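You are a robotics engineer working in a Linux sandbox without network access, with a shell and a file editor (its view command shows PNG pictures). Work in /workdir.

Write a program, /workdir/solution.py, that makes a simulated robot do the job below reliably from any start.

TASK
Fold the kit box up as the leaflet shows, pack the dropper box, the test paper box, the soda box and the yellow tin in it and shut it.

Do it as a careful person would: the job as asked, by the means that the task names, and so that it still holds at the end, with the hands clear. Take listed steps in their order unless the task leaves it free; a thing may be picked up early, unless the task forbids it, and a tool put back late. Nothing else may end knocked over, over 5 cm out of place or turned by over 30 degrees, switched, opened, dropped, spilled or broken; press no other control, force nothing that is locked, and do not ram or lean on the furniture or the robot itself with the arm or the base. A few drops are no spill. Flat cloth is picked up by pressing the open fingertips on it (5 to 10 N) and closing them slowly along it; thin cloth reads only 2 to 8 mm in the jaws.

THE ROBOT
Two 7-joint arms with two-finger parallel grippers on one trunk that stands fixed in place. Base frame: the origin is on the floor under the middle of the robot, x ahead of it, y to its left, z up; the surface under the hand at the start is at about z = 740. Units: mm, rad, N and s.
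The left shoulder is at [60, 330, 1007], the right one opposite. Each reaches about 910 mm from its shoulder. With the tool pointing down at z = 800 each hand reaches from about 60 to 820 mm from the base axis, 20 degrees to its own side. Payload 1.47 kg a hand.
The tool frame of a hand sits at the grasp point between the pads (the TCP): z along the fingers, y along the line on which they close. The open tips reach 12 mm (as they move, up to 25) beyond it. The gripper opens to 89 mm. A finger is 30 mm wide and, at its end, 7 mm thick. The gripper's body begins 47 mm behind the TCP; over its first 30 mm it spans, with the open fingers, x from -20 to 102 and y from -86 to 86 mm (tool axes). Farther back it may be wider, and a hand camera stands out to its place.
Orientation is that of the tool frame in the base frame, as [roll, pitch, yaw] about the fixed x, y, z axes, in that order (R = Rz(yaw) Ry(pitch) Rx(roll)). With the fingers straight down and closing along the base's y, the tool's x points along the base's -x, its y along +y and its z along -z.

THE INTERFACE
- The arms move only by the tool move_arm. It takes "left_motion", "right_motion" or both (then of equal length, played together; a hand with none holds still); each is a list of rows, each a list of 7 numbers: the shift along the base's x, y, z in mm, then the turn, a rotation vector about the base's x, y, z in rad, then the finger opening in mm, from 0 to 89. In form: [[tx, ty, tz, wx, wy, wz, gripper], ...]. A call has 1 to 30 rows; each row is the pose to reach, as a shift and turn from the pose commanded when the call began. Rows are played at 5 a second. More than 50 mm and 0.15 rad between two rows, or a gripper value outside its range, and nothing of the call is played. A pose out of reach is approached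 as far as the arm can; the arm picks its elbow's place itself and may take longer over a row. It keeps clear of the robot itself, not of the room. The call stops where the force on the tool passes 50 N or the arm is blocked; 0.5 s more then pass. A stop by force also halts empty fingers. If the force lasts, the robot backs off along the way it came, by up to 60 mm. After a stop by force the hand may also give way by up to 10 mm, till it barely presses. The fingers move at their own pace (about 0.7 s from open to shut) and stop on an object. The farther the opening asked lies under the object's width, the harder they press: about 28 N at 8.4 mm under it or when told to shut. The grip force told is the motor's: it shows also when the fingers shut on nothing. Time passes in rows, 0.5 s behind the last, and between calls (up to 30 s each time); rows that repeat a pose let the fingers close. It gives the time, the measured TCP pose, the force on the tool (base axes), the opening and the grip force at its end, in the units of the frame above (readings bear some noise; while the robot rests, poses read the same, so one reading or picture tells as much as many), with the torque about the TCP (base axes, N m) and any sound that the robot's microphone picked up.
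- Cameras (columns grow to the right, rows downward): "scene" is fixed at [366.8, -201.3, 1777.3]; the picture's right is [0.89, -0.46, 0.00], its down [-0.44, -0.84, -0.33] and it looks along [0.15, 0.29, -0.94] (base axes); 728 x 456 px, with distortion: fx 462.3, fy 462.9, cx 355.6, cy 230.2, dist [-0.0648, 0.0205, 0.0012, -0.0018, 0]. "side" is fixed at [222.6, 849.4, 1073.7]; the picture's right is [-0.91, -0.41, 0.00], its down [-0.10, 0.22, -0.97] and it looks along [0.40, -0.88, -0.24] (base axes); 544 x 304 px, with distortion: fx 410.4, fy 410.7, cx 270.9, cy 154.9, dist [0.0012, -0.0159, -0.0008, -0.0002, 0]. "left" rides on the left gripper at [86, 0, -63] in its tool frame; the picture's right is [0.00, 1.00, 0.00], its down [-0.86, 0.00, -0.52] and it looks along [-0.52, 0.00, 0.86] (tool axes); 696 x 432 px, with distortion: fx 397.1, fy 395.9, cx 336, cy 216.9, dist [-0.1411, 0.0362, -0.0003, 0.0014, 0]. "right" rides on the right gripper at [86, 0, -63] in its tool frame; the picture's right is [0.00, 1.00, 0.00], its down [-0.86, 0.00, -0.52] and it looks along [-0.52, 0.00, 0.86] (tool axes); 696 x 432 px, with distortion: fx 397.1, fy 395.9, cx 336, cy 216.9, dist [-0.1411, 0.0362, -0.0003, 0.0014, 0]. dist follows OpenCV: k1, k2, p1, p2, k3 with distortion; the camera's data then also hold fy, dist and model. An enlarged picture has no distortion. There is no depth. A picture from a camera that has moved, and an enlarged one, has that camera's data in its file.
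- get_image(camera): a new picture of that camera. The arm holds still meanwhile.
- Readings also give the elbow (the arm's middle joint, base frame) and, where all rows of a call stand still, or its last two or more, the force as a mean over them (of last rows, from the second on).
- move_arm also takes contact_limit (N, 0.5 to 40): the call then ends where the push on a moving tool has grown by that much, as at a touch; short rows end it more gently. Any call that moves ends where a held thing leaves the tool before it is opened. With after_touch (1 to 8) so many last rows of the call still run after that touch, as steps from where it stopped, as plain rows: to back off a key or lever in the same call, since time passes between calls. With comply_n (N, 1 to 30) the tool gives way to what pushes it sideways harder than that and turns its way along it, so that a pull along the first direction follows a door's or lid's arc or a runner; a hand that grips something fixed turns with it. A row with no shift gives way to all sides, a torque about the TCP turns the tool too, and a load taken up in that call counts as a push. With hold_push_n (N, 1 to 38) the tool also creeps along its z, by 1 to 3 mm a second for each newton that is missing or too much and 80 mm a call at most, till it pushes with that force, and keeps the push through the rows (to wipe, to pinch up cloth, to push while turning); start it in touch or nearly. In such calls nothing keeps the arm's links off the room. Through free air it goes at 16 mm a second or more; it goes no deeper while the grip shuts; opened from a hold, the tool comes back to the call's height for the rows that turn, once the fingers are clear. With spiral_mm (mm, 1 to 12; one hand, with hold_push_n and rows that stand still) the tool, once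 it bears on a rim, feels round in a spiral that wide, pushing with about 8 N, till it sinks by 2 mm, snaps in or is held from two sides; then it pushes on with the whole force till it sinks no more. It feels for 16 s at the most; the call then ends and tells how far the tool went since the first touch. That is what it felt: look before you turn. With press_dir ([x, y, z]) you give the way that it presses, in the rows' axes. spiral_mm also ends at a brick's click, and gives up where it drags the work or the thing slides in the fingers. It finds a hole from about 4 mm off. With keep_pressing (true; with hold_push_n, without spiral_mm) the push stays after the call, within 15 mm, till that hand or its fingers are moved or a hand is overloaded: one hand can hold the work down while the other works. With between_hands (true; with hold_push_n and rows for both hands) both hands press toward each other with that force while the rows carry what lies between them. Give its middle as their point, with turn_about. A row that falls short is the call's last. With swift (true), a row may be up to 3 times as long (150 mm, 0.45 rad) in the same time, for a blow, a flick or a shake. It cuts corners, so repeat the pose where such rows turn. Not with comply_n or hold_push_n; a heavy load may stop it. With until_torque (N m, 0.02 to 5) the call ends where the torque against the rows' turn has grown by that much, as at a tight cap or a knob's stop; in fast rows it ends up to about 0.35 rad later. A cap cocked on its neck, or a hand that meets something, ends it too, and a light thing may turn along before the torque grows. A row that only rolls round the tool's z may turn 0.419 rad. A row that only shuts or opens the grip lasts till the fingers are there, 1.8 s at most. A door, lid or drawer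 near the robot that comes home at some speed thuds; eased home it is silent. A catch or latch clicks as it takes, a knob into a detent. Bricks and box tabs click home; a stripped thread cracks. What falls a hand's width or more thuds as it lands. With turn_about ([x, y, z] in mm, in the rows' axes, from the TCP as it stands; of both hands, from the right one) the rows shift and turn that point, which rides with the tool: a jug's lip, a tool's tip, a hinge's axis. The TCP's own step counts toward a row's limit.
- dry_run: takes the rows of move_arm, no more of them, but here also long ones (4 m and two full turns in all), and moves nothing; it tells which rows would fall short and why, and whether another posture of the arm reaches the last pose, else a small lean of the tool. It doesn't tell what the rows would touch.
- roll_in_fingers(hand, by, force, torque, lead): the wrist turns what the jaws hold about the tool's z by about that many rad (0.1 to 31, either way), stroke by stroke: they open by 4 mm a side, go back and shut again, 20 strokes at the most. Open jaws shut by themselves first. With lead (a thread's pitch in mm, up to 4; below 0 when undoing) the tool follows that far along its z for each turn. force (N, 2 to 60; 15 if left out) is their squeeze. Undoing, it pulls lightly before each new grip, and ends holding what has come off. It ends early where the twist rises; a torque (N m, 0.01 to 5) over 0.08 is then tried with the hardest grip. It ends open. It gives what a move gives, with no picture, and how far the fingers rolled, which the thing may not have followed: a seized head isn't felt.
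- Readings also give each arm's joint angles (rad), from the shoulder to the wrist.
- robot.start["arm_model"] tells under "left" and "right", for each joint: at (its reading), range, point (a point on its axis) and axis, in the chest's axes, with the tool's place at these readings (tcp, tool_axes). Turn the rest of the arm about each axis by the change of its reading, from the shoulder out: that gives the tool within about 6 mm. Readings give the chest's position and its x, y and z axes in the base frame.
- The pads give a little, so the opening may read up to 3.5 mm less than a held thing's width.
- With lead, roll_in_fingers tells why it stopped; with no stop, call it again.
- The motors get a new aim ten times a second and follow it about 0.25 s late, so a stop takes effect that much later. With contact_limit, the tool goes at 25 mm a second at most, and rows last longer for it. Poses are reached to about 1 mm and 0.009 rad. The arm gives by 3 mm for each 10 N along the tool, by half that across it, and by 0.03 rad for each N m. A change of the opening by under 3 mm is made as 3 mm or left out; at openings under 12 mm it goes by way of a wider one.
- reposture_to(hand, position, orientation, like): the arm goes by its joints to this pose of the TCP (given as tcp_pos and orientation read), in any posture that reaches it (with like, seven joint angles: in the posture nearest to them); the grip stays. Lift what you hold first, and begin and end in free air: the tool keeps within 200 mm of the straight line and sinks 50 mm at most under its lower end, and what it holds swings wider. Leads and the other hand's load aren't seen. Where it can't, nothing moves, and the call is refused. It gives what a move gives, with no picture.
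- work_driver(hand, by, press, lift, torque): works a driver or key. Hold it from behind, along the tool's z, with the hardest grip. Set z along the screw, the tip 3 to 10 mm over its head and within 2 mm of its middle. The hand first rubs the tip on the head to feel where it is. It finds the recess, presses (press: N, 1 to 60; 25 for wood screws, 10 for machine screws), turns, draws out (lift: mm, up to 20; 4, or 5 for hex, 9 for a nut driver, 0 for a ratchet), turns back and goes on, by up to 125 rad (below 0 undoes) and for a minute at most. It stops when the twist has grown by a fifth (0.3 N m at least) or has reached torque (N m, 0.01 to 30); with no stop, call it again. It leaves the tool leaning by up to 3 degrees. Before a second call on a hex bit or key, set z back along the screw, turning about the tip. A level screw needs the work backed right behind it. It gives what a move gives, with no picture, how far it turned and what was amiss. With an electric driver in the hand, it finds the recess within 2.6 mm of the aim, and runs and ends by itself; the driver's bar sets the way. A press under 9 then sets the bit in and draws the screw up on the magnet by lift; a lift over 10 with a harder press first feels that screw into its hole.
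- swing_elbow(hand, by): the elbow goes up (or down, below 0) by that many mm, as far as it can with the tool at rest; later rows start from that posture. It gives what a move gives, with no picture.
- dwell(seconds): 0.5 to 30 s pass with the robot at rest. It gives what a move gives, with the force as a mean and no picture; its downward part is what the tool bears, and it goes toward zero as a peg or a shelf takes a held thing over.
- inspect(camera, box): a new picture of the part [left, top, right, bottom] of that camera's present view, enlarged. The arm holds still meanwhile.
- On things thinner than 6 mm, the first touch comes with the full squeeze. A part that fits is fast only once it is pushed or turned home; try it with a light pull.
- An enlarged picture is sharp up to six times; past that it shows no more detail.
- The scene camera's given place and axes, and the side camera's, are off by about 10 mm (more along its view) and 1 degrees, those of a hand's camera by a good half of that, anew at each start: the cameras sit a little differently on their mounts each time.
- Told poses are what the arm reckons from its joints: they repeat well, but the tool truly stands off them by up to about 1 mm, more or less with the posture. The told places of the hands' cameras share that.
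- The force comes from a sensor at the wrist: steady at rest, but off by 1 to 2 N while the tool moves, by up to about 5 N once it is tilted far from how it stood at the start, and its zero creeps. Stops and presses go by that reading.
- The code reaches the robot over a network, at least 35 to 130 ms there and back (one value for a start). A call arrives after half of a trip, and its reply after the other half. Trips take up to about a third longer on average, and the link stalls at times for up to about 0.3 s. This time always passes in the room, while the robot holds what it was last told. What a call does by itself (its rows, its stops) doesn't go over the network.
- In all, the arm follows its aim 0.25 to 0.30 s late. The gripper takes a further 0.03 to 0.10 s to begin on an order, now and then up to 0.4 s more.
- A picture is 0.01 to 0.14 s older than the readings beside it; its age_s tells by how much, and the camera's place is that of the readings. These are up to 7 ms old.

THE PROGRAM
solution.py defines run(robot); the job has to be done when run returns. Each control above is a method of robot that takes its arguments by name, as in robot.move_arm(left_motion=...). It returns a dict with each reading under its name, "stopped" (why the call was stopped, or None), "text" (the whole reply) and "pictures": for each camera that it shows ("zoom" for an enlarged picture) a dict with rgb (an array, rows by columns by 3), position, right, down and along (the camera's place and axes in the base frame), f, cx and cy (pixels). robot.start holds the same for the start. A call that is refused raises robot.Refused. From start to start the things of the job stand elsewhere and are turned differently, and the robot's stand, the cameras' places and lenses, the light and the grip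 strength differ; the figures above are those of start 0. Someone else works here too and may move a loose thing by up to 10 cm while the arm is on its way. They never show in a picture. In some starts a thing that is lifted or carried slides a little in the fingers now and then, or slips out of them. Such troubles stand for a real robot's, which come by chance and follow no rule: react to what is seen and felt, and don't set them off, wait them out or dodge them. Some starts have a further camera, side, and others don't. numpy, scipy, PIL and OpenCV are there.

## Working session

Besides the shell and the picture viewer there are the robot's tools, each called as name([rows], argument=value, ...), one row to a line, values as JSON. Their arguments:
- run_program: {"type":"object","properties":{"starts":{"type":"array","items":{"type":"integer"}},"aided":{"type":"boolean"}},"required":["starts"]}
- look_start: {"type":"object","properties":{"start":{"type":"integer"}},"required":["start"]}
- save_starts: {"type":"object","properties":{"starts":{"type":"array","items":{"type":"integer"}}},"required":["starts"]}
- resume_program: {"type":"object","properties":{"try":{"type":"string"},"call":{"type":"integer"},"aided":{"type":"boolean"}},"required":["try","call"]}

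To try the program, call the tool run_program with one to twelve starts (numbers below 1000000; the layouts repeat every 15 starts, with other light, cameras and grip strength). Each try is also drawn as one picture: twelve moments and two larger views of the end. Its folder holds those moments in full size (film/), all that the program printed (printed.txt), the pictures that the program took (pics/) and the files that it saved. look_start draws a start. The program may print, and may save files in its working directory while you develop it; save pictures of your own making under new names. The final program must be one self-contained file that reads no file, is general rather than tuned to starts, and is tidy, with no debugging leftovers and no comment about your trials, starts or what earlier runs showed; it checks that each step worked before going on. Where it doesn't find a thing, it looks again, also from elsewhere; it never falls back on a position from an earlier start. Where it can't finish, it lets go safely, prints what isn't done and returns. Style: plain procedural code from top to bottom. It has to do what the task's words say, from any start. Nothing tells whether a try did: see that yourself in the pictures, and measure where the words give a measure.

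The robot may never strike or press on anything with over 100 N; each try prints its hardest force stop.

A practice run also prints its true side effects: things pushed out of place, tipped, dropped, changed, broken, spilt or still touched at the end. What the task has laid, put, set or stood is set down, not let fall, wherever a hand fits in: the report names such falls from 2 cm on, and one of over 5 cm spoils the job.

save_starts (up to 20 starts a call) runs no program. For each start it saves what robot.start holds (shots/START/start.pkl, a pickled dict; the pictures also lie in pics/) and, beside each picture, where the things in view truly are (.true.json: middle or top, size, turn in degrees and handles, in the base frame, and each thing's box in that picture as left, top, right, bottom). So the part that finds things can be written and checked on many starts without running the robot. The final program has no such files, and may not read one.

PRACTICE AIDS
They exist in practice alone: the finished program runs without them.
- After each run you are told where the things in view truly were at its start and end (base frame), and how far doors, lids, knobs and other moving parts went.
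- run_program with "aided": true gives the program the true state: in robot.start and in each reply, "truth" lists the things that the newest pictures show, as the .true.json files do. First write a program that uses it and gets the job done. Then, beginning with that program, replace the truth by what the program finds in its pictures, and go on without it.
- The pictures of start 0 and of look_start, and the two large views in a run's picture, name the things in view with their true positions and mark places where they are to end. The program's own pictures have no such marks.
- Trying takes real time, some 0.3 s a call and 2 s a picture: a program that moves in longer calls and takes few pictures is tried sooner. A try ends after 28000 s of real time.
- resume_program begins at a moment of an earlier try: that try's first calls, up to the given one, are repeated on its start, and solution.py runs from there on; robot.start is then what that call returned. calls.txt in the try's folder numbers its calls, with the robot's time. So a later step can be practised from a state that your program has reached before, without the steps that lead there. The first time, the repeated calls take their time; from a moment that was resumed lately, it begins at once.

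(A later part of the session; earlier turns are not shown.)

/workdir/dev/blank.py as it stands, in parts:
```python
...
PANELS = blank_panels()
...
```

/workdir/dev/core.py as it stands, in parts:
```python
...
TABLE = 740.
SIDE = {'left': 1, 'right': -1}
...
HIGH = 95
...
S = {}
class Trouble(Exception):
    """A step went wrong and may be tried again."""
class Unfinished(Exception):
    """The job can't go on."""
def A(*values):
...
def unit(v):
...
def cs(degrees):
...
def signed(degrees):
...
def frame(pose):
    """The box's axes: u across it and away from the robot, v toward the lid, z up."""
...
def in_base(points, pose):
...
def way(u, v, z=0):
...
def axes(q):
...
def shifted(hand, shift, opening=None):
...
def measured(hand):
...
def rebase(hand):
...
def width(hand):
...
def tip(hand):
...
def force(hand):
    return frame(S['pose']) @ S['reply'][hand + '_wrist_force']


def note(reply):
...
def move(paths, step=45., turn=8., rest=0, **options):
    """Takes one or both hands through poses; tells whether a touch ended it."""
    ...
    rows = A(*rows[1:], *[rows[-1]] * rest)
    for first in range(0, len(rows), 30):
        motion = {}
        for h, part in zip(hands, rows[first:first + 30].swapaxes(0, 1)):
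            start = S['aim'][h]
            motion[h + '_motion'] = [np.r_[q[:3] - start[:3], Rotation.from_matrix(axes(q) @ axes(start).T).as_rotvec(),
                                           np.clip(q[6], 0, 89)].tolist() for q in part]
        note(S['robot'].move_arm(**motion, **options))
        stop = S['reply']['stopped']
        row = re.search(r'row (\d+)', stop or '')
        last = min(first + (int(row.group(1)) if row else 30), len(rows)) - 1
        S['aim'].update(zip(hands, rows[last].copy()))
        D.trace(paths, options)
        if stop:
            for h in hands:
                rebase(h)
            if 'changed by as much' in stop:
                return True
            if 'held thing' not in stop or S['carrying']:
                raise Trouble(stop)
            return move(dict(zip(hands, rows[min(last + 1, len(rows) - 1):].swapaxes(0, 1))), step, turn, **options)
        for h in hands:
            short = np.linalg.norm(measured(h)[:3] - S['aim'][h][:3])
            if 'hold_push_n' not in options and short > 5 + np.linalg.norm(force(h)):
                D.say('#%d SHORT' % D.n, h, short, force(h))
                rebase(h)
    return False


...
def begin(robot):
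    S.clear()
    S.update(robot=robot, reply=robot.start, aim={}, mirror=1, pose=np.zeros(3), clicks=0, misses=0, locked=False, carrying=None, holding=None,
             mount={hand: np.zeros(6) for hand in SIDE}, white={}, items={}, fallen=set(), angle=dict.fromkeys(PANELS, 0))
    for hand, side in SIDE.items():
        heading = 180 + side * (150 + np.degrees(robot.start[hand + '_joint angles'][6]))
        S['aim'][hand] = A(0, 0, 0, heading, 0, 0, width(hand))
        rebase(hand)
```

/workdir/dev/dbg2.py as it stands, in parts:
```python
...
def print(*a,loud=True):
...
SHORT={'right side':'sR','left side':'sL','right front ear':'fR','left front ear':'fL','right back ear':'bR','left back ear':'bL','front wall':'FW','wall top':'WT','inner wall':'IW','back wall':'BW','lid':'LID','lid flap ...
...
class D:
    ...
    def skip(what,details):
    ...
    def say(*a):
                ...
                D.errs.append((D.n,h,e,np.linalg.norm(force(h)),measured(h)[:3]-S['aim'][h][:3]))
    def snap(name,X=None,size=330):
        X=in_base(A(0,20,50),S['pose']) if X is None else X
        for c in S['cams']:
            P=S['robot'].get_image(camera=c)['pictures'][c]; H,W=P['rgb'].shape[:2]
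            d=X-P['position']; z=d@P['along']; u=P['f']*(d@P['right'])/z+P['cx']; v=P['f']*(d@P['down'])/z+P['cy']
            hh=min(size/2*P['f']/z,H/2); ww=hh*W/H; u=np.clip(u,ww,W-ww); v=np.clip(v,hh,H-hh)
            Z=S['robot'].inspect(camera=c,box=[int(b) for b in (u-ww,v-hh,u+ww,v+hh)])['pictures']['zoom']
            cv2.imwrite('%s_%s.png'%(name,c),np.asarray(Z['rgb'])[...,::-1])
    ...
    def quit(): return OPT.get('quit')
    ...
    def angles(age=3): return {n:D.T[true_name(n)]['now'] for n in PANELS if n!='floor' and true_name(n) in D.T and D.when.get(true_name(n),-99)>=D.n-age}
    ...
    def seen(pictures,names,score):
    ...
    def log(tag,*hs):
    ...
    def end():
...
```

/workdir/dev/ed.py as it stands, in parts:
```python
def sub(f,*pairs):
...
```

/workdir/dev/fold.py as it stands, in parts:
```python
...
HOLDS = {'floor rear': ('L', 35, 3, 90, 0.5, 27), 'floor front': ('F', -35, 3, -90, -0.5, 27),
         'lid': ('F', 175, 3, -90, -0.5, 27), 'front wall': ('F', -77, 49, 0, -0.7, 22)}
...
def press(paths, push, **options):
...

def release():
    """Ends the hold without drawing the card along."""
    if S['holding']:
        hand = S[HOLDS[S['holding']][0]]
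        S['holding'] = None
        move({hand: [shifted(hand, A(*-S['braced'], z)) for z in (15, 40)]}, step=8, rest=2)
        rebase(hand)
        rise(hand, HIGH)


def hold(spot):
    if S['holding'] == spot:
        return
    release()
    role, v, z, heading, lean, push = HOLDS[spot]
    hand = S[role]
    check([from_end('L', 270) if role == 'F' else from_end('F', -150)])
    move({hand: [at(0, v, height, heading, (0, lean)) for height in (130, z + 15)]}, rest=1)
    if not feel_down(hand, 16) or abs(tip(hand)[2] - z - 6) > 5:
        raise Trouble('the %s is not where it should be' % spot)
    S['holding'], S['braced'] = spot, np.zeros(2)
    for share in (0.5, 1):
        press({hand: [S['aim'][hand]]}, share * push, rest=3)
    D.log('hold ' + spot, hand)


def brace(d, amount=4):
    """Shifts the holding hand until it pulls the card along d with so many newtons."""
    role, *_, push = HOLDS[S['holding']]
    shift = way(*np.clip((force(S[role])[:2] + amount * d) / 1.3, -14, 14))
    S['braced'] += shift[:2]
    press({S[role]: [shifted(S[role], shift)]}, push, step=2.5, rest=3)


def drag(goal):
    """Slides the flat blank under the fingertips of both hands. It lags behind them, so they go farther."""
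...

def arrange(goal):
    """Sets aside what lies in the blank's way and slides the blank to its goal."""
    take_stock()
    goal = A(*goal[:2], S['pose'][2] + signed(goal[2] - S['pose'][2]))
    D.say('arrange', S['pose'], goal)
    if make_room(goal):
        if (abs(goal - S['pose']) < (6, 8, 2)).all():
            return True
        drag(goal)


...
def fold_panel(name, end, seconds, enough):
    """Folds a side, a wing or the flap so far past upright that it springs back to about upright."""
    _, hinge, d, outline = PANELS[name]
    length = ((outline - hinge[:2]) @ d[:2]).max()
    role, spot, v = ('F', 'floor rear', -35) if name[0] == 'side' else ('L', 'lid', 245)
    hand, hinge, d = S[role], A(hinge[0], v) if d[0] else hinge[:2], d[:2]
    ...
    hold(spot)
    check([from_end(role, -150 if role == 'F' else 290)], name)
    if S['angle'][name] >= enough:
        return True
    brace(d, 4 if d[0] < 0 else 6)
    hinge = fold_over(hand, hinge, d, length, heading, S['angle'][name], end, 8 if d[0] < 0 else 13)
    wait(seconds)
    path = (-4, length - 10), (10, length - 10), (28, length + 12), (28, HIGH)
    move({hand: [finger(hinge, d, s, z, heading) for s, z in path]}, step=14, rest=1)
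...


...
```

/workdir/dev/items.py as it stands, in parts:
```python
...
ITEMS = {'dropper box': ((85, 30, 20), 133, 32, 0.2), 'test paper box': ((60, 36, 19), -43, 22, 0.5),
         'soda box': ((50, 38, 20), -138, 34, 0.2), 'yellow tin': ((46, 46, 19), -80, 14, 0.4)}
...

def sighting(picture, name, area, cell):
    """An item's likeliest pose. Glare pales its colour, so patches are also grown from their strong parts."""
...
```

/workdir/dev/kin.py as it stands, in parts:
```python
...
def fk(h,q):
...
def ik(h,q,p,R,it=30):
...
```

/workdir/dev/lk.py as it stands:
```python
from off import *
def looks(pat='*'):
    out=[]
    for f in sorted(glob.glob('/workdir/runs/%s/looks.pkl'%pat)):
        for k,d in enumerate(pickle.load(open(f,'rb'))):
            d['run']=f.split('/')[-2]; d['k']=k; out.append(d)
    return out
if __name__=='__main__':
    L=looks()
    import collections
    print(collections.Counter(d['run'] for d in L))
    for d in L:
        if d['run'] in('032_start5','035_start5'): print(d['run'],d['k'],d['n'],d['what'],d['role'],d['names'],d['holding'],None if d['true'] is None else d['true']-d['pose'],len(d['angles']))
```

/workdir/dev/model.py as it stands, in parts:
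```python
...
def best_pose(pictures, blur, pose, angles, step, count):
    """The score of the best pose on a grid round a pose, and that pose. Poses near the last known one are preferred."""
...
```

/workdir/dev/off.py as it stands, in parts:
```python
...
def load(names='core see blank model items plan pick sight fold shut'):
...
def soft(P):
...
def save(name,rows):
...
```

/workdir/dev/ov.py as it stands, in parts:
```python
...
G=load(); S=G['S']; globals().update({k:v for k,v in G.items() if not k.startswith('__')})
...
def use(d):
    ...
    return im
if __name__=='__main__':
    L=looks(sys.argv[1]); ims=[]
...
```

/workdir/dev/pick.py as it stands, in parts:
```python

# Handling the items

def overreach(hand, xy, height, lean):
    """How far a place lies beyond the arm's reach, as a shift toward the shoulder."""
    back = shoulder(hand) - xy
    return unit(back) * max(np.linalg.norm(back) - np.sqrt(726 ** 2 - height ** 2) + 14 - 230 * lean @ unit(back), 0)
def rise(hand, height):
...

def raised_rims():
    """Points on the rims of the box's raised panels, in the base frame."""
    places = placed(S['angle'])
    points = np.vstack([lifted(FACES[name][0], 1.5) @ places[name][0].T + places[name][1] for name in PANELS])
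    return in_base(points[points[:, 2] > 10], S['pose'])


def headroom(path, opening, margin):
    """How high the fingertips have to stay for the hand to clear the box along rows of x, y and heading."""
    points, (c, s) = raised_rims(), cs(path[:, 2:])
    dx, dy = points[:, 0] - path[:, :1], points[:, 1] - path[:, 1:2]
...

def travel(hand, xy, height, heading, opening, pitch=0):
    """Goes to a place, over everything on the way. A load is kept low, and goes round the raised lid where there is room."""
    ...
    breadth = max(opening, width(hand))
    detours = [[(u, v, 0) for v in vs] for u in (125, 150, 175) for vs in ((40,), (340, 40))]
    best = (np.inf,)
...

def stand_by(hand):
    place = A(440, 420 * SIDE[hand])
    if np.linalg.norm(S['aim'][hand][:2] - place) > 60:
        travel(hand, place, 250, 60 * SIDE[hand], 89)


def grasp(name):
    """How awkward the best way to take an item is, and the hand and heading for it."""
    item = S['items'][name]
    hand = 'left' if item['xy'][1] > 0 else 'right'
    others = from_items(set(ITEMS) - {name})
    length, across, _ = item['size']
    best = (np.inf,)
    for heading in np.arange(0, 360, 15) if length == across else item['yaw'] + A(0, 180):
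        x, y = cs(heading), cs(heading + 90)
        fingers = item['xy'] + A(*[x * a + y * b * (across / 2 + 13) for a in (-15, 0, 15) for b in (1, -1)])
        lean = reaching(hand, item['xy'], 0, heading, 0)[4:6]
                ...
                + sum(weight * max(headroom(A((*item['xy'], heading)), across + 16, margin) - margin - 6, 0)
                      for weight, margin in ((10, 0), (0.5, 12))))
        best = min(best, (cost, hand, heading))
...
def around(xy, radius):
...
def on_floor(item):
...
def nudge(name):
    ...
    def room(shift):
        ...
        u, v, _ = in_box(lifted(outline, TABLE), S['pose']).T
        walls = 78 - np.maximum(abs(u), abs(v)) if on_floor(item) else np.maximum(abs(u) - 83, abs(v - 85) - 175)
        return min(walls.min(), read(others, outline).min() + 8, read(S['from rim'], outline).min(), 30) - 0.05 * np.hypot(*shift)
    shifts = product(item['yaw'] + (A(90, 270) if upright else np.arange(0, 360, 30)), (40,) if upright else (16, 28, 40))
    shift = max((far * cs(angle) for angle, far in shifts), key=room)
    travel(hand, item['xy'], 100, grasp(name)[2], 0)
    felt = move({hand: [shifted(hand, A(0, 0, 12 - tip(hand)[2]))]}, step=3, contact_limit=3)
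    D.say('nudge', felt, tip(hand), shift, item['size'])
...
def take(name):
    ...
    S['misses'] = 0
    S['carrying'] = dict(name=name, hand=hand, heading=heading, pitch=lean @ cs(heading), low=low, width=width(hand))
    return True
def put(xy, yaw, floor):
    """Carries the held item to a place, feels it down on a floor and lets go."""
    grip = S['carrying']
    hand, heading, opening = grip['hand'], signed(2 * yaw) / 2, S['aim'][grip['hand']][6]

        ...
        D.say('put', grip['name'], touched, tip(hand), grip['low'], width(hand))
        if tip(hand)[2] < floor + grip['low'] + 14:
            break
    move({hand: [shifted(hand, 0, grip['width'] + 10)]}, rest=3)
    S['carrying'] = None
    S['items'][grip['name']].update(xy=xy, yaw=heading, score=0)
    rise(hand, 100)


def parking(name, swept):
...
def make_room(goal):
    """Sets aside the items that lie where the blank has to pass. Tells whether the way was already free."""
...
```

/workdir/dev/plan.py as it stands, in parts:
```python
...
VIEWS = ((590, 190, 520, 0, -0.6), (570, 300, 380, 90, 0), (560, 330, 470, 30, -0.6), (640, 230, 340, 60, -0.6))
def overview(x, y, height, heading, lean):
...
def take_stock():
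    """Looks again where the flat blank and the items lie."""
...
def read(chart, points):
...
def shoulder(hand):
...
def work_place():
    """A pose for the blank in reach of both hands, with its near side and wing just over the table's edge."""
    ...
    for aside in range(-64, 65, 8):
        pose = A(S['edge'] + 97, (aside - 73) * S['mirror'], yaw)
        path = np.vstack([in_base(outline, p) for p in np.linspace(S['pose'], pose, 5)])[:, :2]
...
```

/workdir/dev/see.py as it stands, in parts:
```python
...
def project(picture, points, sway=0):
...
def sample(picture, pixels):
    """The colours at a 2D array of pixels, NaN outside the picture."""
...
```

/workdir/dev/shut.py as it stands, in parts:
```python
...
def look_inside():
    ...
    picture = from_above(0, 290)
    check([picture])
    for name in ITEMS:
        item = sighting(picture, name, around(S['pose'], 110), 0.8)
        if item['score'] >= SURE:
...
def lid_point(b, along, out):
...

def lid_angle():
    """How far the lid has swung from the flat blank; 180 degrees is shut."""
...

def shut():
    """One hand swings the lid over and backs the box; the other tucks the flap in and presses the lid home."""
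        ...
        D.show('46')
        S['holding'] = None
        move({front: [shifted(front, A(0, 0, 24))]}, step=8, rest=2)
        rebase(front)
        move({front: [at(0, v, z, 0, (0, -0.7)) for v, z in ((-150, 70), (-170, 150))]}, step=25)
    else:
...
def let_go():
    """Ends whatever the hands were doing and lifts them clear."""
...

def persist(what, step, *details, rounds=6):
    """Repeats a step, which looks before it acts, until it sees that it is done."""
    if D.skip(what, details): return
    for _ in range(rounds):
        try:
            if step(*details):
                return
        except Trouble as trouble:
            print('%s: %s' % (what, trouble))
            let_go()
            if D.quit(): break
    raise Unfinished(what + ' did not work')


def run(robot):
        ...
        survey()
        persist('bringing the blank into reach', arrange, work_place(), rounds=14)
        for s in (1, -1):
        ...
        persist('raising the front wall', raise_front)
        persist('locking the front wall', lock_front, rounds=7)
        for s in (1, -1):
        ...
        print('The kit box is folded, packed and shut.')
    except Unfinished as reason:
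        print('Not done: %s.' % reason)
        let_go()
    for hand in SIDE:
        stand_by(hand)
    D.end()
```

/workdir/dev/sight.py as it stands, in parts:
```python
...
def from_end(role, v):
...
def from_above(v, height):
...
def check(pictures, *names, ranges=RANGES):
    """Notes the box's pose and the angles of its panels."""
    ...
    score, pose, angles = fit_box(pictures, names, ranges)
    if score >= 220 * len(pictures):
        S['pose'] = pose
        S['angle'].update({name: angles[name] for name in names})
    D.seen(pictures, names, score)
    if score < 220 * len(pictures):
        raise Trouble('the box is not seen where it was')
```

```bash
cd /workdir/dev; cat smoke.py; cat off.py ed.py; sed -n '/#444 /,/#469/p' ../runs/042_start5/log.txt | cut -c1-150
```

```text
from ov import *
S.update(pickle.load(open('/workdir/runs/040_start3/state_15.pkl','rb'))); S.update(locked=True,fallen={'dropper box'},misses=0); S['angle'].update(LOCKED)
class DD(Quiet):
    def say(s,*a): print('  ',*a)
    def item(s,n,i,*a): print('   item',n,i)
    def seen(s,p,n,sc): print('   seen',sc,S['pose'],{k:S['angle'][k] for k in n})
DD.n=0; G['D']=DD()
class R:
    pic='/workdir/runs/041_start3/pics/435_right.png'
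    def __init__(s): s.r=dict(S['reply'])
    def move_arm(s,**k):
        r=dict(s.r,stopped='in row 1 changed by as much' if 'contact_limit' in k else None,text='')
        for h in SIDE:
            if h+'_motion' in k:
                m=np.array(k[h+'_motion']); assert len(m)<=30 and np.isfinite(m).all()
                d=np.diff(np.vstack([np.zeros(7),m]),axis=0); assert np.linalg.norm(d[:,:3],axis=1).max()<=50.001 and np.linalg.norm(d[:,3:6],axis=1).max()<0.151,(d,)
                r[h+'_tcp_pos']=np.array(r[h+'_tcp_pos'])+m[-1,:3]; r[h+'_gripper_width']=m[-1,6]
                r[h+'_orientation']=(Rotation.from_rotvec(m[-1,3:6])*Rotation.from_euler('xyz',r[h+'_orientation'])).as_euler('xyz')
        s.r=r; return r
    def dwell(s,**k): return s.r
    def get_image(s,camera): return {'pictures':{camera:picture(s.pic)}}
S['robot']=R()
S['items']['dropper box']['xy']=A(560,-90)
nudge('dropper box')
S['angle']['lid']=46
try: print(lid_angle())
except Trouble as e: print(e)
G['lid_angle']=lambda:140; shut()
G['hold']=lambda s:None; G['lid_angle']=lambda:40; shut()
S['holding']='floor rear'; S['braced']=np.zeros(2)
print(lift_edge('right',A(81.5,-35),A(1,0),46.5,-90,13))
"""offline helpers"""
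import sys,pickle,glob,json,time,re,numpy as np,cv2
sys.path.insert(0,'/workdir/dev')
np.set_printoptions(precision=1,suppress=True,linewidth=200)
class Quiet:
    def __getattr__(s,k): return lambda *a,**k: None
def load(names='core see blank model items plan pick sight fold shut'):
    G={'D':Quiet()}
    exec(''.join(open('/workdir/dev/%s.py'%n).read() for n in names.split()),G)
    G['S']['mount']={h:np.zeros(6) for h in('left','right')}
    G['S'].update(fallen=set(),misses=0,carrying=None)
    return G
def state(G,run,step):
    G['S'].update(pickle.load(open(glob.glob('/workdir/runs/%s*/state_%s.pkl'%(run,step))[0],'rb')))
def soft(P):
    P['soft']=cv2.GaussianBlur(np.asarray(P['rgb'],np.float32),(0,0),0.7); return P
def picture(path,hand=None):
    path=glob.glob(path)[0]; P=json.load(open(path[:-4]+'.json')); P={k:(np.array(v) if isinstance(v,list) else v) for k,v in P.items()}
    P['rgb']=cv2.imread(path)[...,::-1].copy(); P['hand']=hand or path[:-4].split('_')[-1]; return soft(P)
def surveys():
    for f in sorted(glob.glob('/workdir/runs/*/survey.pkl')):
        d=pickle.load(open(f,'rb')); d['name']=f.split('/')[-2]
        for e in d['log']: e['P']['hand']=e['cam']; e['P']['g']=e['g']
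        yield d
def save(name,rows):
    im=np.vstack([np.hstack(r) for r in rows]); cv2.imwrite('/workdir/v/%s.png'%name,np.nan_to_num(im).clip(0,255).astype(np.uint8)[...,::-1]); print(im.shape)
def sub(f,*pairs):
    f='/workdir/dev/'+f; s=open(f).read()
    for a,b in zip(pairs[::2],pairs[1::2]):
        assert s.count(a)==1,(f,a,s.count(a)); s=s.replace(a,b)
    open(f,'w').write(s)
   #444 [524.9  59.  179.4] sc727 1s | err [ 0.1 -0.4 -0.1] 
   see dropper box top 0 0.97 [499.3  24.2] err [0.3 0.2] -1
   see test paper box top 0 0.98 [493.5  81.2] err [0.5 0.2] 1
   see yellow tin top 0 0.96 [569.4  23.7] err [0.4 0.7] -47
   see soda box right 94 0.92 [ 462.9 -424.4] err [0.9 0.6] 0
   grip soda box 38.0 6.0 [-0.  0.] 100.7
   route 72 [150. 340.] [150.  40.] [ 35. -22.]
   #455 SHORT right 156.46 [-0.3  0.3  0.2]
   #456 SHORT right 39.73 [ 2.4  3.2 11.7]
   put soda box True [62.2  1.9 54.3] 6.0 38.0
   #458 SHORT right 34.74 [0.6 1.2 2.6]
   put soda box True [60.4  0.1 54.5] 6.0 38.0
   #460 SHORT right 36.78 [0.9 0.9 5. ]
   put soda box True [57.4 -1.4 54.5] 6.0 38.0
   #463 SHORT right 38.41 [-0.2  0.2  0.2]
   #464 SHORT right 171.82 [-0.4  0.2  0.5]
   #469 [522.9  60.6 179.9] sc520 2s | err [-0.5 -0.8  0.2] back wa=34 side+=90
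```

```bash
cd /workdir/dev; cp -r . /tmp/dev042 2>/dev/null; mkdir -p bak042 && cp core.py see.py blank.py model.py items.py plan.py pick.py sight.py fold.py shut.py dbg2.py bak042/; cat > km.py <<'E'
"""kinematic mock of the packing step"""
from ov import *
import kin
class Refused(Exception): pass
class R:
    Refused=Refused
    def __init__(s):
        s.r=dict(S['reply']); s.q={h:np.array(s.r[h+'_joint angles']) for h in SIDE}; s.cmd={h:(S['aim'][h][:3].copy(),axes(S['aim'][h])) for h in SIDE}; s.top={h:0 for h in SIDE}; s.stalls=0; s.resets=0
    def tell(s,h,g=None):
        p,Rm,_,_=kin.fk(h,s.q[h]); s.r[h+'_tcp_pos']=p; s.r[h+'_orientation']=Rotation.from_matrix(Rm).as_euler('xyz'); s.r[h+'_joint angles']=s.q[h].copy(); s.r[h+'_wrist_force']=np.zeros(3)
        if g is not None: s.r[h+'_gripper_width']=g if not S.get('hold_w') else max(g,S['hold_w'])
    def move_arm(s,**k):
        s.r=dict(s.r,stopped=None,text='')
        for h in SIDE:
            if h+'_motion' in k:
                m=np.array(k[h+'_motion']); assert len(m)<=30 and np.isfinite(m).all()
                d=np.diff(np.vstack([np.zeros(7),m]),axis=0)
                if np.linalg.norm(d[:,:3],axis=1).max()>50.001 or np.linalg.norm(d[:,3:6],axis=1).max()>0.151: raise Refused('row')
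                p0,R0=s.cmd[h]
                for row in m:
                    p,Rm=p0+row[:3],Rotation.from_rotvec(row[3:6]).as_matrix()@R0
                    s.q[h],e,er=kin.ik(h,s.q[h],p,Rm,it=25); s.cmd[h]=(p,Rm); s.top[h]=max(s.top[h],s.q[h][0])
                    if e>3 or er>0.03:
                        s.cmd[h]=kin.fk(h,s.q[h])[:2]; s.stalls+=1; print('   stall',h,round(e),p.round(),s.q[h].round(1)); break
                s.tell(h,m[-1,6])
        return s.r
    def reposture_to(s,hand,position,orientation,like):
        Rm=Rotation.from_euler('xyz',orientation).as_matrix(); q,e,er=kin.ik(hand,like,np.array(position),Rm,it=100); assert e<2
        s.q[hand]=q; s.cmd[hand]=(np.array(position),Rm); s.r=dict(s.r,stopped=None,text=''); s.tell(hand); s.resets+=1; return s.r
    def dwell(s,**k): return s.r
    def get_image(s,camera): return {'pictures':{camera:dict(rgb=np.zeros((8,8,3)))}}
def setup(run,step):
    st=pickle.load(open('/workdir/runs/%s/state_%d.pkl'%(run,step),'rb')); S.update(st); S.setdefault('fallen',set()); S.setdefault('misses',0); S.setdefault('lost',False); S['locked']=step>10
    S['robot']=R(); G['check']=lambda *a,**k:None
    def sight(picture,name,area,cell):
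        i=dict(S['items'][name],score=0.95); S['hold_w']=0
        return i if area[0]<i['xy'][0]<area[1] and area[2]<i['xy'][1]<area[3] else {'score':0}
    G['sighting']=sight
    if 'take0' not in G: G['take0']=G['take']
    def take(name):
        S['hold_w']=S['items'][name]['size'][1]; return G['take0'](name)
    G['take']=take
J=lambda: ' '.join('%s%s'%(h[0],S['robot'].q[h][:3].round(1)) for h in SIDE)
if __name__=='__main__':
    for run in sys.argv[1:]:
        setup(run,15); print(run,J())
        try: G['persist']('packing',G['pack'],rounds=6)
        except Exception as e: print('  ',repr(e))
        print('   end',J(),'top',{h:round(v,1) for h,v in S['robot'].top.items()},'stalls',S['robot'].stalls,'resets',S['robot'].resets)
        try: st=pickle.load(open('/workdir/runs/%s/state_16.pkl'%run,'rb')); print('   real',*['%s%s'%(h[0],np.round(st['reply'][h+'_joint angles'][:3],1)) for h in SIDE])
        except: pass
E
python3 km.py 042_start5 042_start11 042_start3 042_start8 042_start16 042_start22 042_start27
```

```text
042_start5 l[ 2.  -1.2 -1.7] r[ 0.4 -0.  -0.2]
   stall right 7 [677. -15. 837.] [ 3.  -1.4 -1.6  1.  -1.4  1.6  0.9]
   TypeError('%d format: a real number is required, not function')
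   end l[ 1.3 -1.  -1.1] r[ 3.  -1.4 -1.6] top {'left': np.float64(2.9), 'right': np.float64(3.0)} stalls 1 resets 0
   real l[ 2.7 -1.1 -1.8] r[ 1.6 -1.4 -1. ]
042_start11 l[ 0.6  0.4 -0.5] r[ 0.4  0.2 -0.2]
   stall right 6 [722.  10. 836.] [ 3.1 -1.5 -1.6  1.  -1.6  1.4  0.7]
   TypeError('%d format: a real number is required, not function')
   end l[ 1.1 -0.7 -1. ] r[ 3.1 -1.5 -1.6] top {'left': np.float64(1.7), 'right': np.float64(3.1)} stalls 1 resets 0
042_start3 l[ 0.1 -0.   0.1] r[ 1.9 -1.2 -1.7]
   end l[ 0.7 -0.4 -0.8] r[ 2.1 -0.5 -1.4] top {'left': np.float64(1.1), 'right': np.float64(2.8)} stalls 0 resets 0
   real l[ 0.7 -0.4 -0.8] r[ 2.1 -0.6 -1.3]
042_start8 l[ 2.  -1.2 -1.7] r[ 0.4 -0.  -0.2]
   end l[ 2.1 -0.6 -1.4] r[ 1.9  0.5 -2.3] top {'left': np.float64(2.9), 'right': np.float64(2.1)} stalls 0 resets 0
   real l[ 2.1 -0.6 -1.4] r[ 2.   0.4 -2.3]
042_start16 l[ 0.2 -0.   0.1] r[ 1.9 -1.2 -1.7]
   end l[ 0.9 -0.5 -0.9] r[ 2.  -0.3 -1.3] top {'left': np.float64(1.3), 'right': np.float64(2.9)} stalls 0 resets 0
   real l[ 0.8 -0.5 -0.9] r[ 2.1 -0.5 -1.4]
042_start22 l[ 1.8 -1.2 -1.6] r[ 0.5 -0.2 -0.2]
   Refused('row')
   end l[ 1.4 -1.1 -1.1] r[ 2.1  0.4 -2.5] top {'left': np.float64(2.8), 'right': np.float64(2.4)} stalls 0 resets 0
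   real l[ 2.2 -0.9 -1.3] r[ 1.4 -1.2 -1.1]
042_start27 l[ 0.3  0.2 -0.1] r[ 0.8  0.5 -0.8]
   end l[ 0.8 -0.5 -0.9] r[ 2.4 -0.2 -1.8] top {'left': np.float64(1.2), 'right': np.float64(2.8)} stalls 0 resets 0
   real l[ 0.7 -0.4 -0.8] r[ 2.   0.3 -1.5]
```

```bash
cd /workdir/dev
python3 - <<'E'
from ed import sub
sub('core.py',
'''        stop = S['reply']['stopped']
        row = re.search''','''        stop = S['reply']['stopped']
        row = re.search''',
'''        if stop:
            for h in hands:
                rebase(h)
            if 'changed by as much' in stop:
                return True
            if 'held thing' not in stop or S['carrying']:
                raise Trouble(stop)
            return move(dict(zip(hands, rows[min(last + 1, len(rows) - 1):].swapaxes(0, 1))), step, turn, **options)
        for h in hands:
            short = np.linalg.norm(measured(h)[:3] - S['aim'][h][:3])
            if 'hold_push_n' not in options and short > 5 + np.linalg.norm(force(h)):
                D.say('#%d SHORT' % D.n, h, short, force(h))
                rebase(h)
    return False
''','''        gaps = {h: np.linalg.norm(measured(h)[:3] - S['aim'][h][:3]) - np.linalg.norm(force(h)) for h in hands}
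        astray = [h for h in hands if stop or gaps[h] > 5 and 'hold_push_n' not in options]
        for h in astray:
            D.short(h, gaps[h], stop)
            rebase(h)
        if stop and 'changed by as much' in stop:
            return True
        if stop and ('held thing' not in stop or S['carrying']) or astray and max(gaps.values()) > 75:
            raise Trouble(stop or 'the arm falls short of its aim')
        if stop or astray and last + 1 < len(rows):
            return move(dict(zip(hands, rows[min(last + 1, len(rows) - 1):].swapaxes(0, 1))), step, turn, **options)
    return False
''',
'''misses=0, locked=False, carrying=None, holding=None,
             mount''','''misses=0, locked=False, lost=False,
             carrying=None, holding=None, mount''',
'''for hand in SIDE}, white={}, items={}, fallen=set(), angle=dict.fromkeys(PANELS, 0))''',
'''for hand in SIDE}, white={}, items={}, fallen=set(),
             angle=dict.fromkeys(PANELS, 0))''')

sub('plan.py',
'''        pose = A(S['edge'] + 97, (aside - 73) * S['mirror'], yaw)''',
'''        pose = A(np.clip(590, S['edge'] + 78, S['edge'] + 92), (aside - 73) * S['mirror'], yaw)''')

sub('sight.py',
'''    if score >= 220 * len(pictures):
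        S['pose'] = pose
        S['angle'].update({name: angles[name] for name in names})
    D.seen(pictures, names, score)
    if score < 220 * len(pictures):
        raise Trouble('the box is not seen where it was')
''','''    S['lost'] = score < 220 * len(pictures)
    if not S['lost']:
        S['pose'] = pose
        S['angle'].update({name: angles[name] for name in names})
    D.seen(pictures, names, score)
    if S['lost']:
        raise Trouble('the box is not seen where it was')


def find_box():
    """Seeks the box all round its last place."""
    pictures, last, fits = overview(*VIEWS[0]), S['pose'], []
    for shift in product(range(-100, 101, 50), range(-100, 101, 50), (-18, 0, 18)):
        S['pose'] = last + shift
        fits.append(best_pose(pictures, 4, S['pose'], S['angle'], 5, 5))
    S['pose'] = max(fits, key=lambda fit: fit[0])[1]
    try:
        check(pictures)
    finally:
        S['pose'] = last if S['lost'] else S['pose']
''')

sub('pick.py',
'''    detours = [[(u, v, 0) for v in vs] for u in (125, 150, 175) for vs in ((40,), (340, 40))]''',
'''    detours = [[(u, v, 0) for v in vs] for u in (125, 150, 175) for vs in ((55,), (350, 55))]''',
'''def stand_by(hand):
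    place = A(440, 420 * SIDE[hand])
    if np.linalg.norm(S['aim'][hand][:2] - place) > 60:
        travel(hand, place, 250, 60 * SIDE[hand], 89)
''','''def stand_by(hand):
    place = A(STAND[0], STAND[1] * SIDE[hand])
    if np.linalg.norm(S['aim'][hand][:2] - place) > 60 or tip(hand)[2] < 230:
        travel(hand, place, 250, 60 * SIDE[hand], 89)


def unwind(hand):
    """Brings the elbow back on top when the shoulder has wound toward its stop."""
    joints = S['reply'][hand + '_joint angles']
    if joints[0] - joints[1] > WOUND:
        stand_by(hand)
        note(S['robot'].reposture_to(hand=hand, position=list(S['reply'][hand + '_tcp_pos']),
                                     orientation=list(S['reply'][hand + '_orientation']), like=[-0.2, 0, 0, 1.9, 0, 1.3, 0.8]))
        rebase(hand)
        D.say('unwound', hand, np.array(joints), np.array(S['reply'][hand + '_joint angles']))
''',
'''# Handling the items
''','''# Handling the items

STAND, WOUND = (540, 420), 1.4

''',
'''                      for weight, margin in ((10, 0), (0.5, 12))))''',
'''                      for weight, margin in ((10, 10), (0.3, 22))))''',
'''        walls = 78 - np.maximum(abs(u), abs(v)) if on_floor(item) else np.maximum(abs(u) - 83, abs(v - 85) - 175)
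''','''        walls = 78 - np.maximum(abs(u), abs(v)) if on_floor(item) else np.maximum(abs(u) - 83, abs(v - 90) - 180) / 2.5
''',
'''    travel(hand, item['xy'], 100, grasp(name)[2], 0)
    felt''','''    away = min(item['xy'] - raised_rims(70)[:, :2], key=np.linalg.norm, default=A(999, 0))
    beside_lid = np.linalg.norm(away) < 75 and not on_floor(item)
    travel(hand, item['xy'], 100, np.degrees(np.arctan2(*away[::-1])) if beside_lid else grasp(name)[2], 0, 0.35 * beside_lid)
    felt''',
'''def raised_rims():
    """Points on the rims of the box's raised panels, in the base frame."""''',
'''def raised_rims(height=10):
    """The points on the rims of the box's panels that stand over a height, in the base frame."""''',
'''points[points[:, 2] > 10]''','''points[points[:, 2] > height]''',
'''    points, (c, s) = raised_rims(), cs(path[:, 2:])''','''    points, (c, s) = raised_rims(), cs(path[:, 2:])''',
'''    S['carrying'] = dict(name=name, hand=hand, heading=heading, pitch=lean @ cs(heading), low=low, width=width(hand))''',
'''    S['carrying'] = dict(name=name, hand=hand, heading=heading, pitch=lean @ cs(heading), low=low, width=width(hand))''',
'''    """Carries the held item to a place, feels it down on a floor and lets go."""
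    grip = S['carrying']
''','''    """Carries the held item to a place, feels it down on a floor and lets go. Where that is barred, it takes the item back."""
    grip, item = S['carrying'], S['items'][S['carrying']['name']]
''',
'''        if tip(hand)[2] < floor + grip['low'] + 14:
            break
    move({hand: [shifted(hand, 0, grip['width'] + 10)]}, rest=3)
    S['carrying'] = None
    S['items'][grip['name']].update(xy=xy, yaw=heading, score=0)
''','''        if tip(hand)[2] < floor + grip['low'] + 14:
            break
    if tip(hand)[2] > floor + grip['low'] + 24 and np.any(xy != item['xy']):
        return put(item['xy'], grip['heading'], 3 * on_floor(item))
    move({hand: [shifted(hand, 0, grip['width'] + 10)]}, rest=3)
    S['carrying'] = None
    item.update(xy=xy, yaw=heading, score=0)
''')

sub('fold.py',
'''def release():
    """Ends the hold without drawing the card along."""
    if S['holding']:
        hand = S[HOLDS[S['holding']][0]]
        S['holding'] = None
        move({hand: [shifted(hand, A(*-S['braced'], z)) for z in (15, 40)]}, step=8, rest=2)
        rebase(hand)
        rise(hand, HIGH)
''','''def release(height=HIGH):
    """Ends the hold the way the arm has given, so that the card isn't drawn along."""
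    if S['holding']:
        role, *_, push = HOLDS[S['holding']]
        hand, S['holding'] = S[role], None
        given = (measured(hand) - S['aim'][hand])[:2]
        move({hand: [shifted(hand, A(*given, 0.75 * push + up)) for up in (0, min(height, 20))]}, step=7, rest=2)
        rebase(hand)
        rise(hand, height)
''',
'''def hold(spot):
    if''','''def hold(spot):
    """Holds the box down. The arm gives outward as it presses, so it is drawn in by as much."""
    if''',
'''    S['holding'], S['braced'] = spot, np.zeros(2)
    for share in (0.5, 1):
        press({hand: [S['aim'][hand]]}, share * push, rest=3)
''','''    S['holding'] = spot
    inward = 0.16 * push * unit(shoulder(hand) - S['aim'][hand][:2])
    for share in (0.5, 1):
        press({hand: [shifted(hand, A(*inward, 0))]}, share * push, step=1.5, rest=2)
''',
'''    """Shifts the holding hand until it pulls the card along d with so many newtons."""
    role, *_, push = HOLDS[S['holding']]
    shift = way(*np.clip((force(S[role])[:2] + amount * d) / 1.3, -14, 14))
    S['braced'] += shift[:2]
    press({S[role]: [shifted(S[role], shift)]}, push, step=2.5, rest=3)
''','''    """Shifts the holding hand until it pulls the card along d with so many newtons. Over 10 N the card slides."""
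    role, *_, push = HOLDS[S['holding']]
    shift = way(*(force(S[role])[:2] + amount * d) / 1.3)
    press({S[role]: [shifted(S[role], shift)]}, push, step=2.5, rest=3)
    D.log('braced', S[role])


def steer(spot):
    """Slides the held box back where a spot of it has crept from its place. Tells whether it had to."""
    lack = frame(S['pose'])[:2] @ (in_base(spot, S['goal']) - in_base(spot, S['pose']))
    if -5 < lack[0] < 8 and abs(lack[1]) < 20:
        return False
    brace(unit(lack), 10 + 1.3 * min(np.linalg.norm(lack), 50))
    S['pose'] = S['pose'] + way(*unit(lack) * min(np.linalg.norm(lack), 50))
    brace(np.zeros(2))
    return True
''',
'''def arrange(goal):
    """Sets aside what lies in the blank's way and slides the blank to its goal."""
    take_stock()
    goal = A(*goal[:2], S['pose'][2] + signed(goal[2] - S['pose'][2]))
    D.say('arrange', S['pose'], goal)
    if make_room(goal):
        if (abs(goal - S['pose']) < (6, 8, 2)).all():
            return True
        drag(goal)
''','''def arrange():
    """Sets aside what lies in the blank's way, slides the blank to its goal and holds it there."""
    release()
    take_stock()
    goal = A(*S['goal'][:2], S['pose'][2] + signed(S['goal'][2] - S['pose'][2]))
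    D.say('arrange', S['pose'], goal)
    if make_room(goal):
        if (abs(goal - S['pose']) > (6, 8, 2)).any():
            return drag(goal)
        hold('floor rear')
        check([from_end('F', -150)])
        return (abs(goal - S['pose']) < (15, 15, 4)).all()
''',
'''    if S['angle'][name] >= enough:
        return True
    brace(d, 4 if d[0] < 0 else 6)
''','''    if S['angle'][name] >= enough:
        return True
    if d[0] and steer(A(*hinge, 0)):
        check([from_end(role, -150 if role == 'F' else 290)])
    brace(d, 4 if d[0] < 0 else 6)
''')

sub('shut.py',
'''    check([picture])
    for name in ITEMS:
        item = sighting(picture, name, around(S['pose'], 110), 0.8)''','''    check([picture], 'back wall', ranges={'back wall': range(24, 44, 2)})
    for name in ITEMS:
        item = sighting(picture, name, around(S['pose'], 110), 0.8)''',
'''        S['holding'] = None
        move({front: [shifted(front, A(0, 0, 24))]}, step=8, rest=2)
        rebase(front)
''','''        release(8)
''',
'''def persist(what, step, *details, rounds=6):
    """Repeats a step, which looks before it acts, until it sees that it is done."""
    if D.skip(what, details): return
    for _ in range(rounds):
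        try:
            if step(*details):
                return
        except Trouble as trouble:
            print('%s: %s' % (what, trouble))
            let_go()
            if D.quit(): break
    raise Unfinished(what + ' did not work')
''','''def clear_away():
    let_go()
    for hand in SIDE:
        stand_by(hand)
    return True


def persist(what, step, *details, rounds=8):
    """Repeats a step, which looks before it acts, until it sees that it is done."""
    if D.skip(what, details): return
    troubled = False
    for _ in range(rounds):
        try:
            if troubled:
                let_go()
            troubled = False
            for role in 'FL':
                if not S['holding'] or HOLDS[S['holding']][0] != role:
                    unwind(S[role])
            if S['lost'] and step is not arrange:
                find_box()
            if step(*details):
                return
        except (Trouble, S['robot'].Refused) as trouble:
            print('%s: %s' % (what, trouble))
            troubled = True
    raise Unfinished(what + ' did not work')
''',
'''        persist('bringing the blank into reach', arrange, work_place(), rounds=14)''',
'''        S['goal'] = work_place()
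        persist('bringing the blank into reach', arrange, rounds=14)''',
''', lock_front, rounds=7)''',''', lock_front)''',
'''    except Unfinished as reason:
        print('Not done: %s.' % reason)
        let_go()
    for hand in SIDE:
        stand_by(hand)
    D.end()''','''    except (Unfinished, Trouble, robot.Refused) as reason:
        print('Not done: %s.' % reason)
    for _ in range(3):
        try:
            clear_away()
            break
        except (Trouble, robot.Refused) as trouble:
            print('clearing the hands: %s' % trouble)
    D.end()''',
'''        stand_by(hand)
    return True


def persist''','''        stand_by(hand)


def persist''')
sub('dbg2.py','''    def snap(''','''    def short(h,gap,stop):
        if not stop and gap>12: D.say('#%d SHORT'%D.n,h,gap,force(h),np.array(S['reply'][h+'_joint angles']))
    def snap(''')
E
grep -n "braced'\]" *.py | grep -v smoke
```

```text
(no output)
```

```bash
cd /workdir/runs; grep -l holder */log.txt */printed.txt 2>/dev/null; grep -h holder 04*/log.txt | head; cat > /tmp/hs.py <<'E'
import pickle,glob,numpy as np,sys
sys.path.insert(0,'/workdir/dev')
from ov import *
for r in ('042_start3','042_start16','042_start8'):
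    for k in range(4,15):
        st=pickle.load(open('/workdir/runs/%s/state_%d.pkl'%(r,k),'rb')); S.update(st)
        if S['holding']:
            h=S[HOLDS[S['holding']][0]]
            print(r,k,S['holding'],'given',frame(S['pose'])@(measured(h)-S['aim'][h])[:3],'F',force(h),'braced',frame(S['pose'])[:2,:2]@S['braced'])
E
python3 /tmp/hs.py
```

```text
037_start3/log.txt
016_start5/printed.txt
017_start5/printed.txt
018_start5/printed.txt
019_start5/printed.txt
020_start5/printed.txt
037_start3/printed.txt
042_start3 4 floor rear given [ 1.8 -5.1 -0.3] F [-4.8 -2.4 25.6] braced [-1.5  3.8]
042_start3 5 floor rear given [ 9.1 -3.1 -0.4] F [ 3.  -1.  26.5] braced [-8.3  2.2]
042_start3 6 floor front given [ 2.4  0.7 -0.7] F [-7.2 -2.3 27. ] braced [0. 0.]
042_start3 7 floor front given [ 3.4  0.9 -0.5] F [-5.1 -1.5 26. ] braced [0. 0.]
042_start3 8 floor rear given [ 3.  -1.9 -0.5] F [-4.5  2.2 25.8] braced [0. 0.]
042_start3 9 floor rear given [ 3.5 -2.4 -0.6] F [-4.   2.  26.8] braced [0. 0.]
042_start3 10 floor rear given [ 3.1 -1.9 -0.8] F [-6.4  3.7 26.4] braced [0. 0.]
042_start3 12 lid given [-0.1  7.2 -0.6] F [-5.2  0.4 26.9] braced [ 0.1 -5.1]
042_start3 13 lid given [ 7.5  5.9 -0.7] F [ 3.6  2.3 26.8] braced [-6.7 -5. ]
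042_start3 14 lid given [ 5.4  0.4 -0.6] F [-2.5 -8.1 27.5] braced [-4.   1.3]
042_start16 4 floor rear given [ 2.8 -5.7 -0.9] F [-5.5 -0.9 26.6] braced [-1.6  3.7]
042_start16 5 floor rear given [10.  -4.9 -0.9] F [ 2.5 -1.5 27.7] braced [-8.6  3.3]
042_start16 6 floor front given [ 2.5  1.1 -0.8] F [-7.5 -2.6 26.3] braced [0. 0.]
042_start16 7 floor front given [ 3.5  1.3 -0.8] F [-7.3 -1.9 28. ] braced [0. 0.]
042_start16 8 floor rear given [ 3.8 -2.3 -0.8] F [-5.2  2.2 25.9] braced [0. 0.]
042_start16 9 floor rear given [ 4.3 -2.6 -0.8] F [-4.8  1.1 27.3] braced [0. 0.]
042_start16 10 floor rear given [ 3.2 -2.  -0.8] F [-6.4  3.4 26. ] braced [0. 0.]
042_start16 12 lid given [-0.2  8.  -0.7] F [-5.8  1.4 26.1] braced [ 0.5 -5.2]
042_start16 13 lid given [ 7.5  6.3 -0.5] F [ 3.5  2.4 27.2] braced [-7.1 -4.4]
042_start16 14 lid given [ 5.4  1.2 -0.5] F [-0.7 -6.8 26. ] braced [-4.5  2. ]
042_start8 4 floor rear given [ 3.  -5.6 -0.4] F [-5.2 -0.6 26.5] braced [-1.8  4.3]
042_start8 5 floor rear given [10.4 -4.3 -0.5] F [ 3.8 -1.7 27.1] braced [-8.9  3.6]
042_start8 6 floor front given [ 2.6  0.5 -0.8] F [-8.  -2.  26.5] braced [0. 0.]
042_start8 7 floor front given [ 3.4  1.1 -0.7] F [-7.3 -1.7 27.8] braced [0. 0.]
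042_start8 8 floor rear given [ 4.  -2.3 -0.7] F [-4.8  2.9 25.8] braced [0. 0.]
042_start8 9 floor rear given [ 4.8 -2.7 -0.7] F [-5.2  2.9 27.8] braced [0. 0.]
042_start8 10 floor rear given [ 3.7 -1.8 -0.5] F [-6.4  3.5 25.5] braced [0. 0.]
042_start8 12 lid given [ 1.   7.2 -0.8] F [-7.1  0.7 26.9] braced [-2.  -5.9]
042_start8 13 lid given [ 9.2  6.1 -0.8] F [ 2.8  2.8 27.9] braced [-10.3  -5.3]
042_start8 14 lid given [ 7.3  0.4 -0.7] F [-1.5 -6.5 26.4] braced [-8.2  1.3]
```

```bash
cd /workdir/dev; python3 - <<'E'
from ed import sub
s=open('shut.py').read()
a=s.index('def lid_angle():'); b=s.index('def shut():')
s=s[:a]+'''def likeness(pictures, b):
    """How well two views agree on the lid's print if the lid stands at an angle."""
    u, along = np.mgrid[-66:66, 20:152]
    points = in_base(np.dstack([u, *lid_point(b, along, 1.5)]), S['pose'])
    lights = [np.log(np.nan_to_num(sample(picture, project(picture, points))[..., 1]) + 12) for picture in pictures]
    first, second = (cv2.GaussianBlur(light, (0, 0), 1.2) - cv2.GaussianBlur(light, (0, 0), 4) for light in lights)
    return (first * second).sum() / (np.linalg.norm(first) * np.linalg.norm(second) + 1e-9)


def lid_angle():
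    """How far the lid has swung from the flat blank; 180 degrees is shut."""
    if S['angle']['lid'] > 0:
        pictures = [from_above(v, 400) for v in (50, -120)]
        match, b = max((likeness(pictures, b), b) for b in np.arange(50, 100, 0.5))
        D.say('print', match, b); D.pair(pictures)
        if match > 0.6:
            S['angle'].update({'back wall': 88, 'lid': b + 2})
            if b < 87:
                check(pictures)
        else:
            S['angle'].update({'back wall': 50, 'lid': 46})
            check(pictures, 'back wall', 'lid', ranges={'back wall': range(30, 92, 6), 'lid': range(0, 64, 2)})
    return S['angle']['back wall'] + S['angle']['lid']


'''+s[b:]
open('shut.py','w').write(s)
sub('dbg2.py','''    def snap(''','''    def pair(pictures): pickle.dump(dict(pictures=[{k:v for k,v in p.items() if k!='soft'} for p in pictures],pose=S['pose'],mount=S['mount'],mirror=S['mirror']),open('pair%d.pkl'%D.n,'wb'))
    def snap(''')
E
cat > v5.py <<'E'
from ov2 import *
for r in ('042_start5','042_start16','042_start27','042_start3','042_start8','042_start22'):
    L=[d for d in looks(r) if 'lid' in d['names']]
    d=L[0]; P=use(d); Q=soft(d['more'][0]); S['pose']=d['true']
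    # real pair: blank out the fingers in the second view
    def like(b):
        u, along = np.mgrid[-66:66, 60:152]
        points = in_base(np.dstack([u, *lid_point(b, along, 1.5)]), S['pose'])
        l=[np.log(np.nan_to_num(sample(p, project(p, points))[..., 1],nan=100) + 12) for p in (P,Q)]
        f,s=(cv2.GaussianBlur(x, (0, 0), 1.2) - cv2.GaussianBlur(x, (0, 0), 4) for x in l)
        m=(abs(u)>33)&(along>135)
        return (f*s)[m].sum()/np.linalg.norm(f[m])/np.linalg.norm(s[m])
    # synthetic second view
    V=dict(P); V['position']=P['position']+way(0,-170)
    uu,aa=np.mgrid[-77:77:0.4,0:162:0.4]; pts=in_base(np.dstack([uu,*lid_point(91.8,aa,1.5)]),S['pose'])
    col=sample(P,project(P,pts)); px=np.rint(project(V,pts)).astype(int); im=np.full(P['soft'].shape,90,np.float32); ok=(px[...,0]>=0)&(px[...,0]<696)&(px[...,1]>=0)&(px[...,1]<432)
    im[px[ok][:,1],px[ok][:,0]]=col[ok]; V['soft']=im
    print(r,'real',np.round(max((like(b),b) for b in np.arange(50,100,.5)),2),'synthetic',[round(float(likeness([P,V],b)),2) for b in (60,70,80,86,89,91,92,93,95)],ok.mean())
E
python3 v5.py
```

```text
042_start5 real [ 0.6 99. ] synthetic [0.27, 0.18, 0.13, 0.41, 0.73, 0.97, 0.97, 0.87, 0.55] 1.0
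042_start16 real [ 0.5 99.5] synthetic [0.44, 0.17, 0.14, 0.41, 0.72, 0.97, 0.97, 0.86, 0.55] 1.0
042_start27 real [ 0.5 99. ] synthetic [0.41, 0.18, 0.12, 0.41, 0.71, 0.97, 0.97, 0.87, 0.54] 1.0
042_start3 real [ 0.6 99. ] synthetic [0.41, 0.21, 0.12, 0.39, 0.71, 0.97, 0.97, 0.86, 0.53] 1.0
042_start8 real [ 0.5 99.5] synthetic [0.33, 0.16, 0.17, 0.45, 0.73, 0.97, 0.97, 0.87, 0.56] 1.0
042_start22 real [ 0.7 99. ] synthetic [0.4, 0.18, 0.14, 0.39, 0.74, 0.98, 0.98, 0.88, 0.56] 1.0
```

```bash
cd /workdir/dev; cat > v6.py <<'E'
from ov2 import *
rows=[]
for r in ('042_start5','042_start16','042_start22'):
    d=[d for d in looks(r) if 'lid' in d['names']][0]; P=use(d); Q=soft(d['more'][0]); S['pose']=d['true']
    u, along = np.mgrid[-85:85:0.5, 0:180:0.5]
    points = in_base(np.dstack([u, *lid_point(91.8, along, 1.5)]), S['pose'])
    a,b=[np.nan_to_num(sample(p, project(p, points))) for p in (P,Q)]
    rows.append([a*1.3,b*1.3,np.dstack([a[...,1],b[...,1],b[...,1]])*1.3])
save('out',rows)
E
python3 v6.py
```

```text
(1020, 1080, 3)
```

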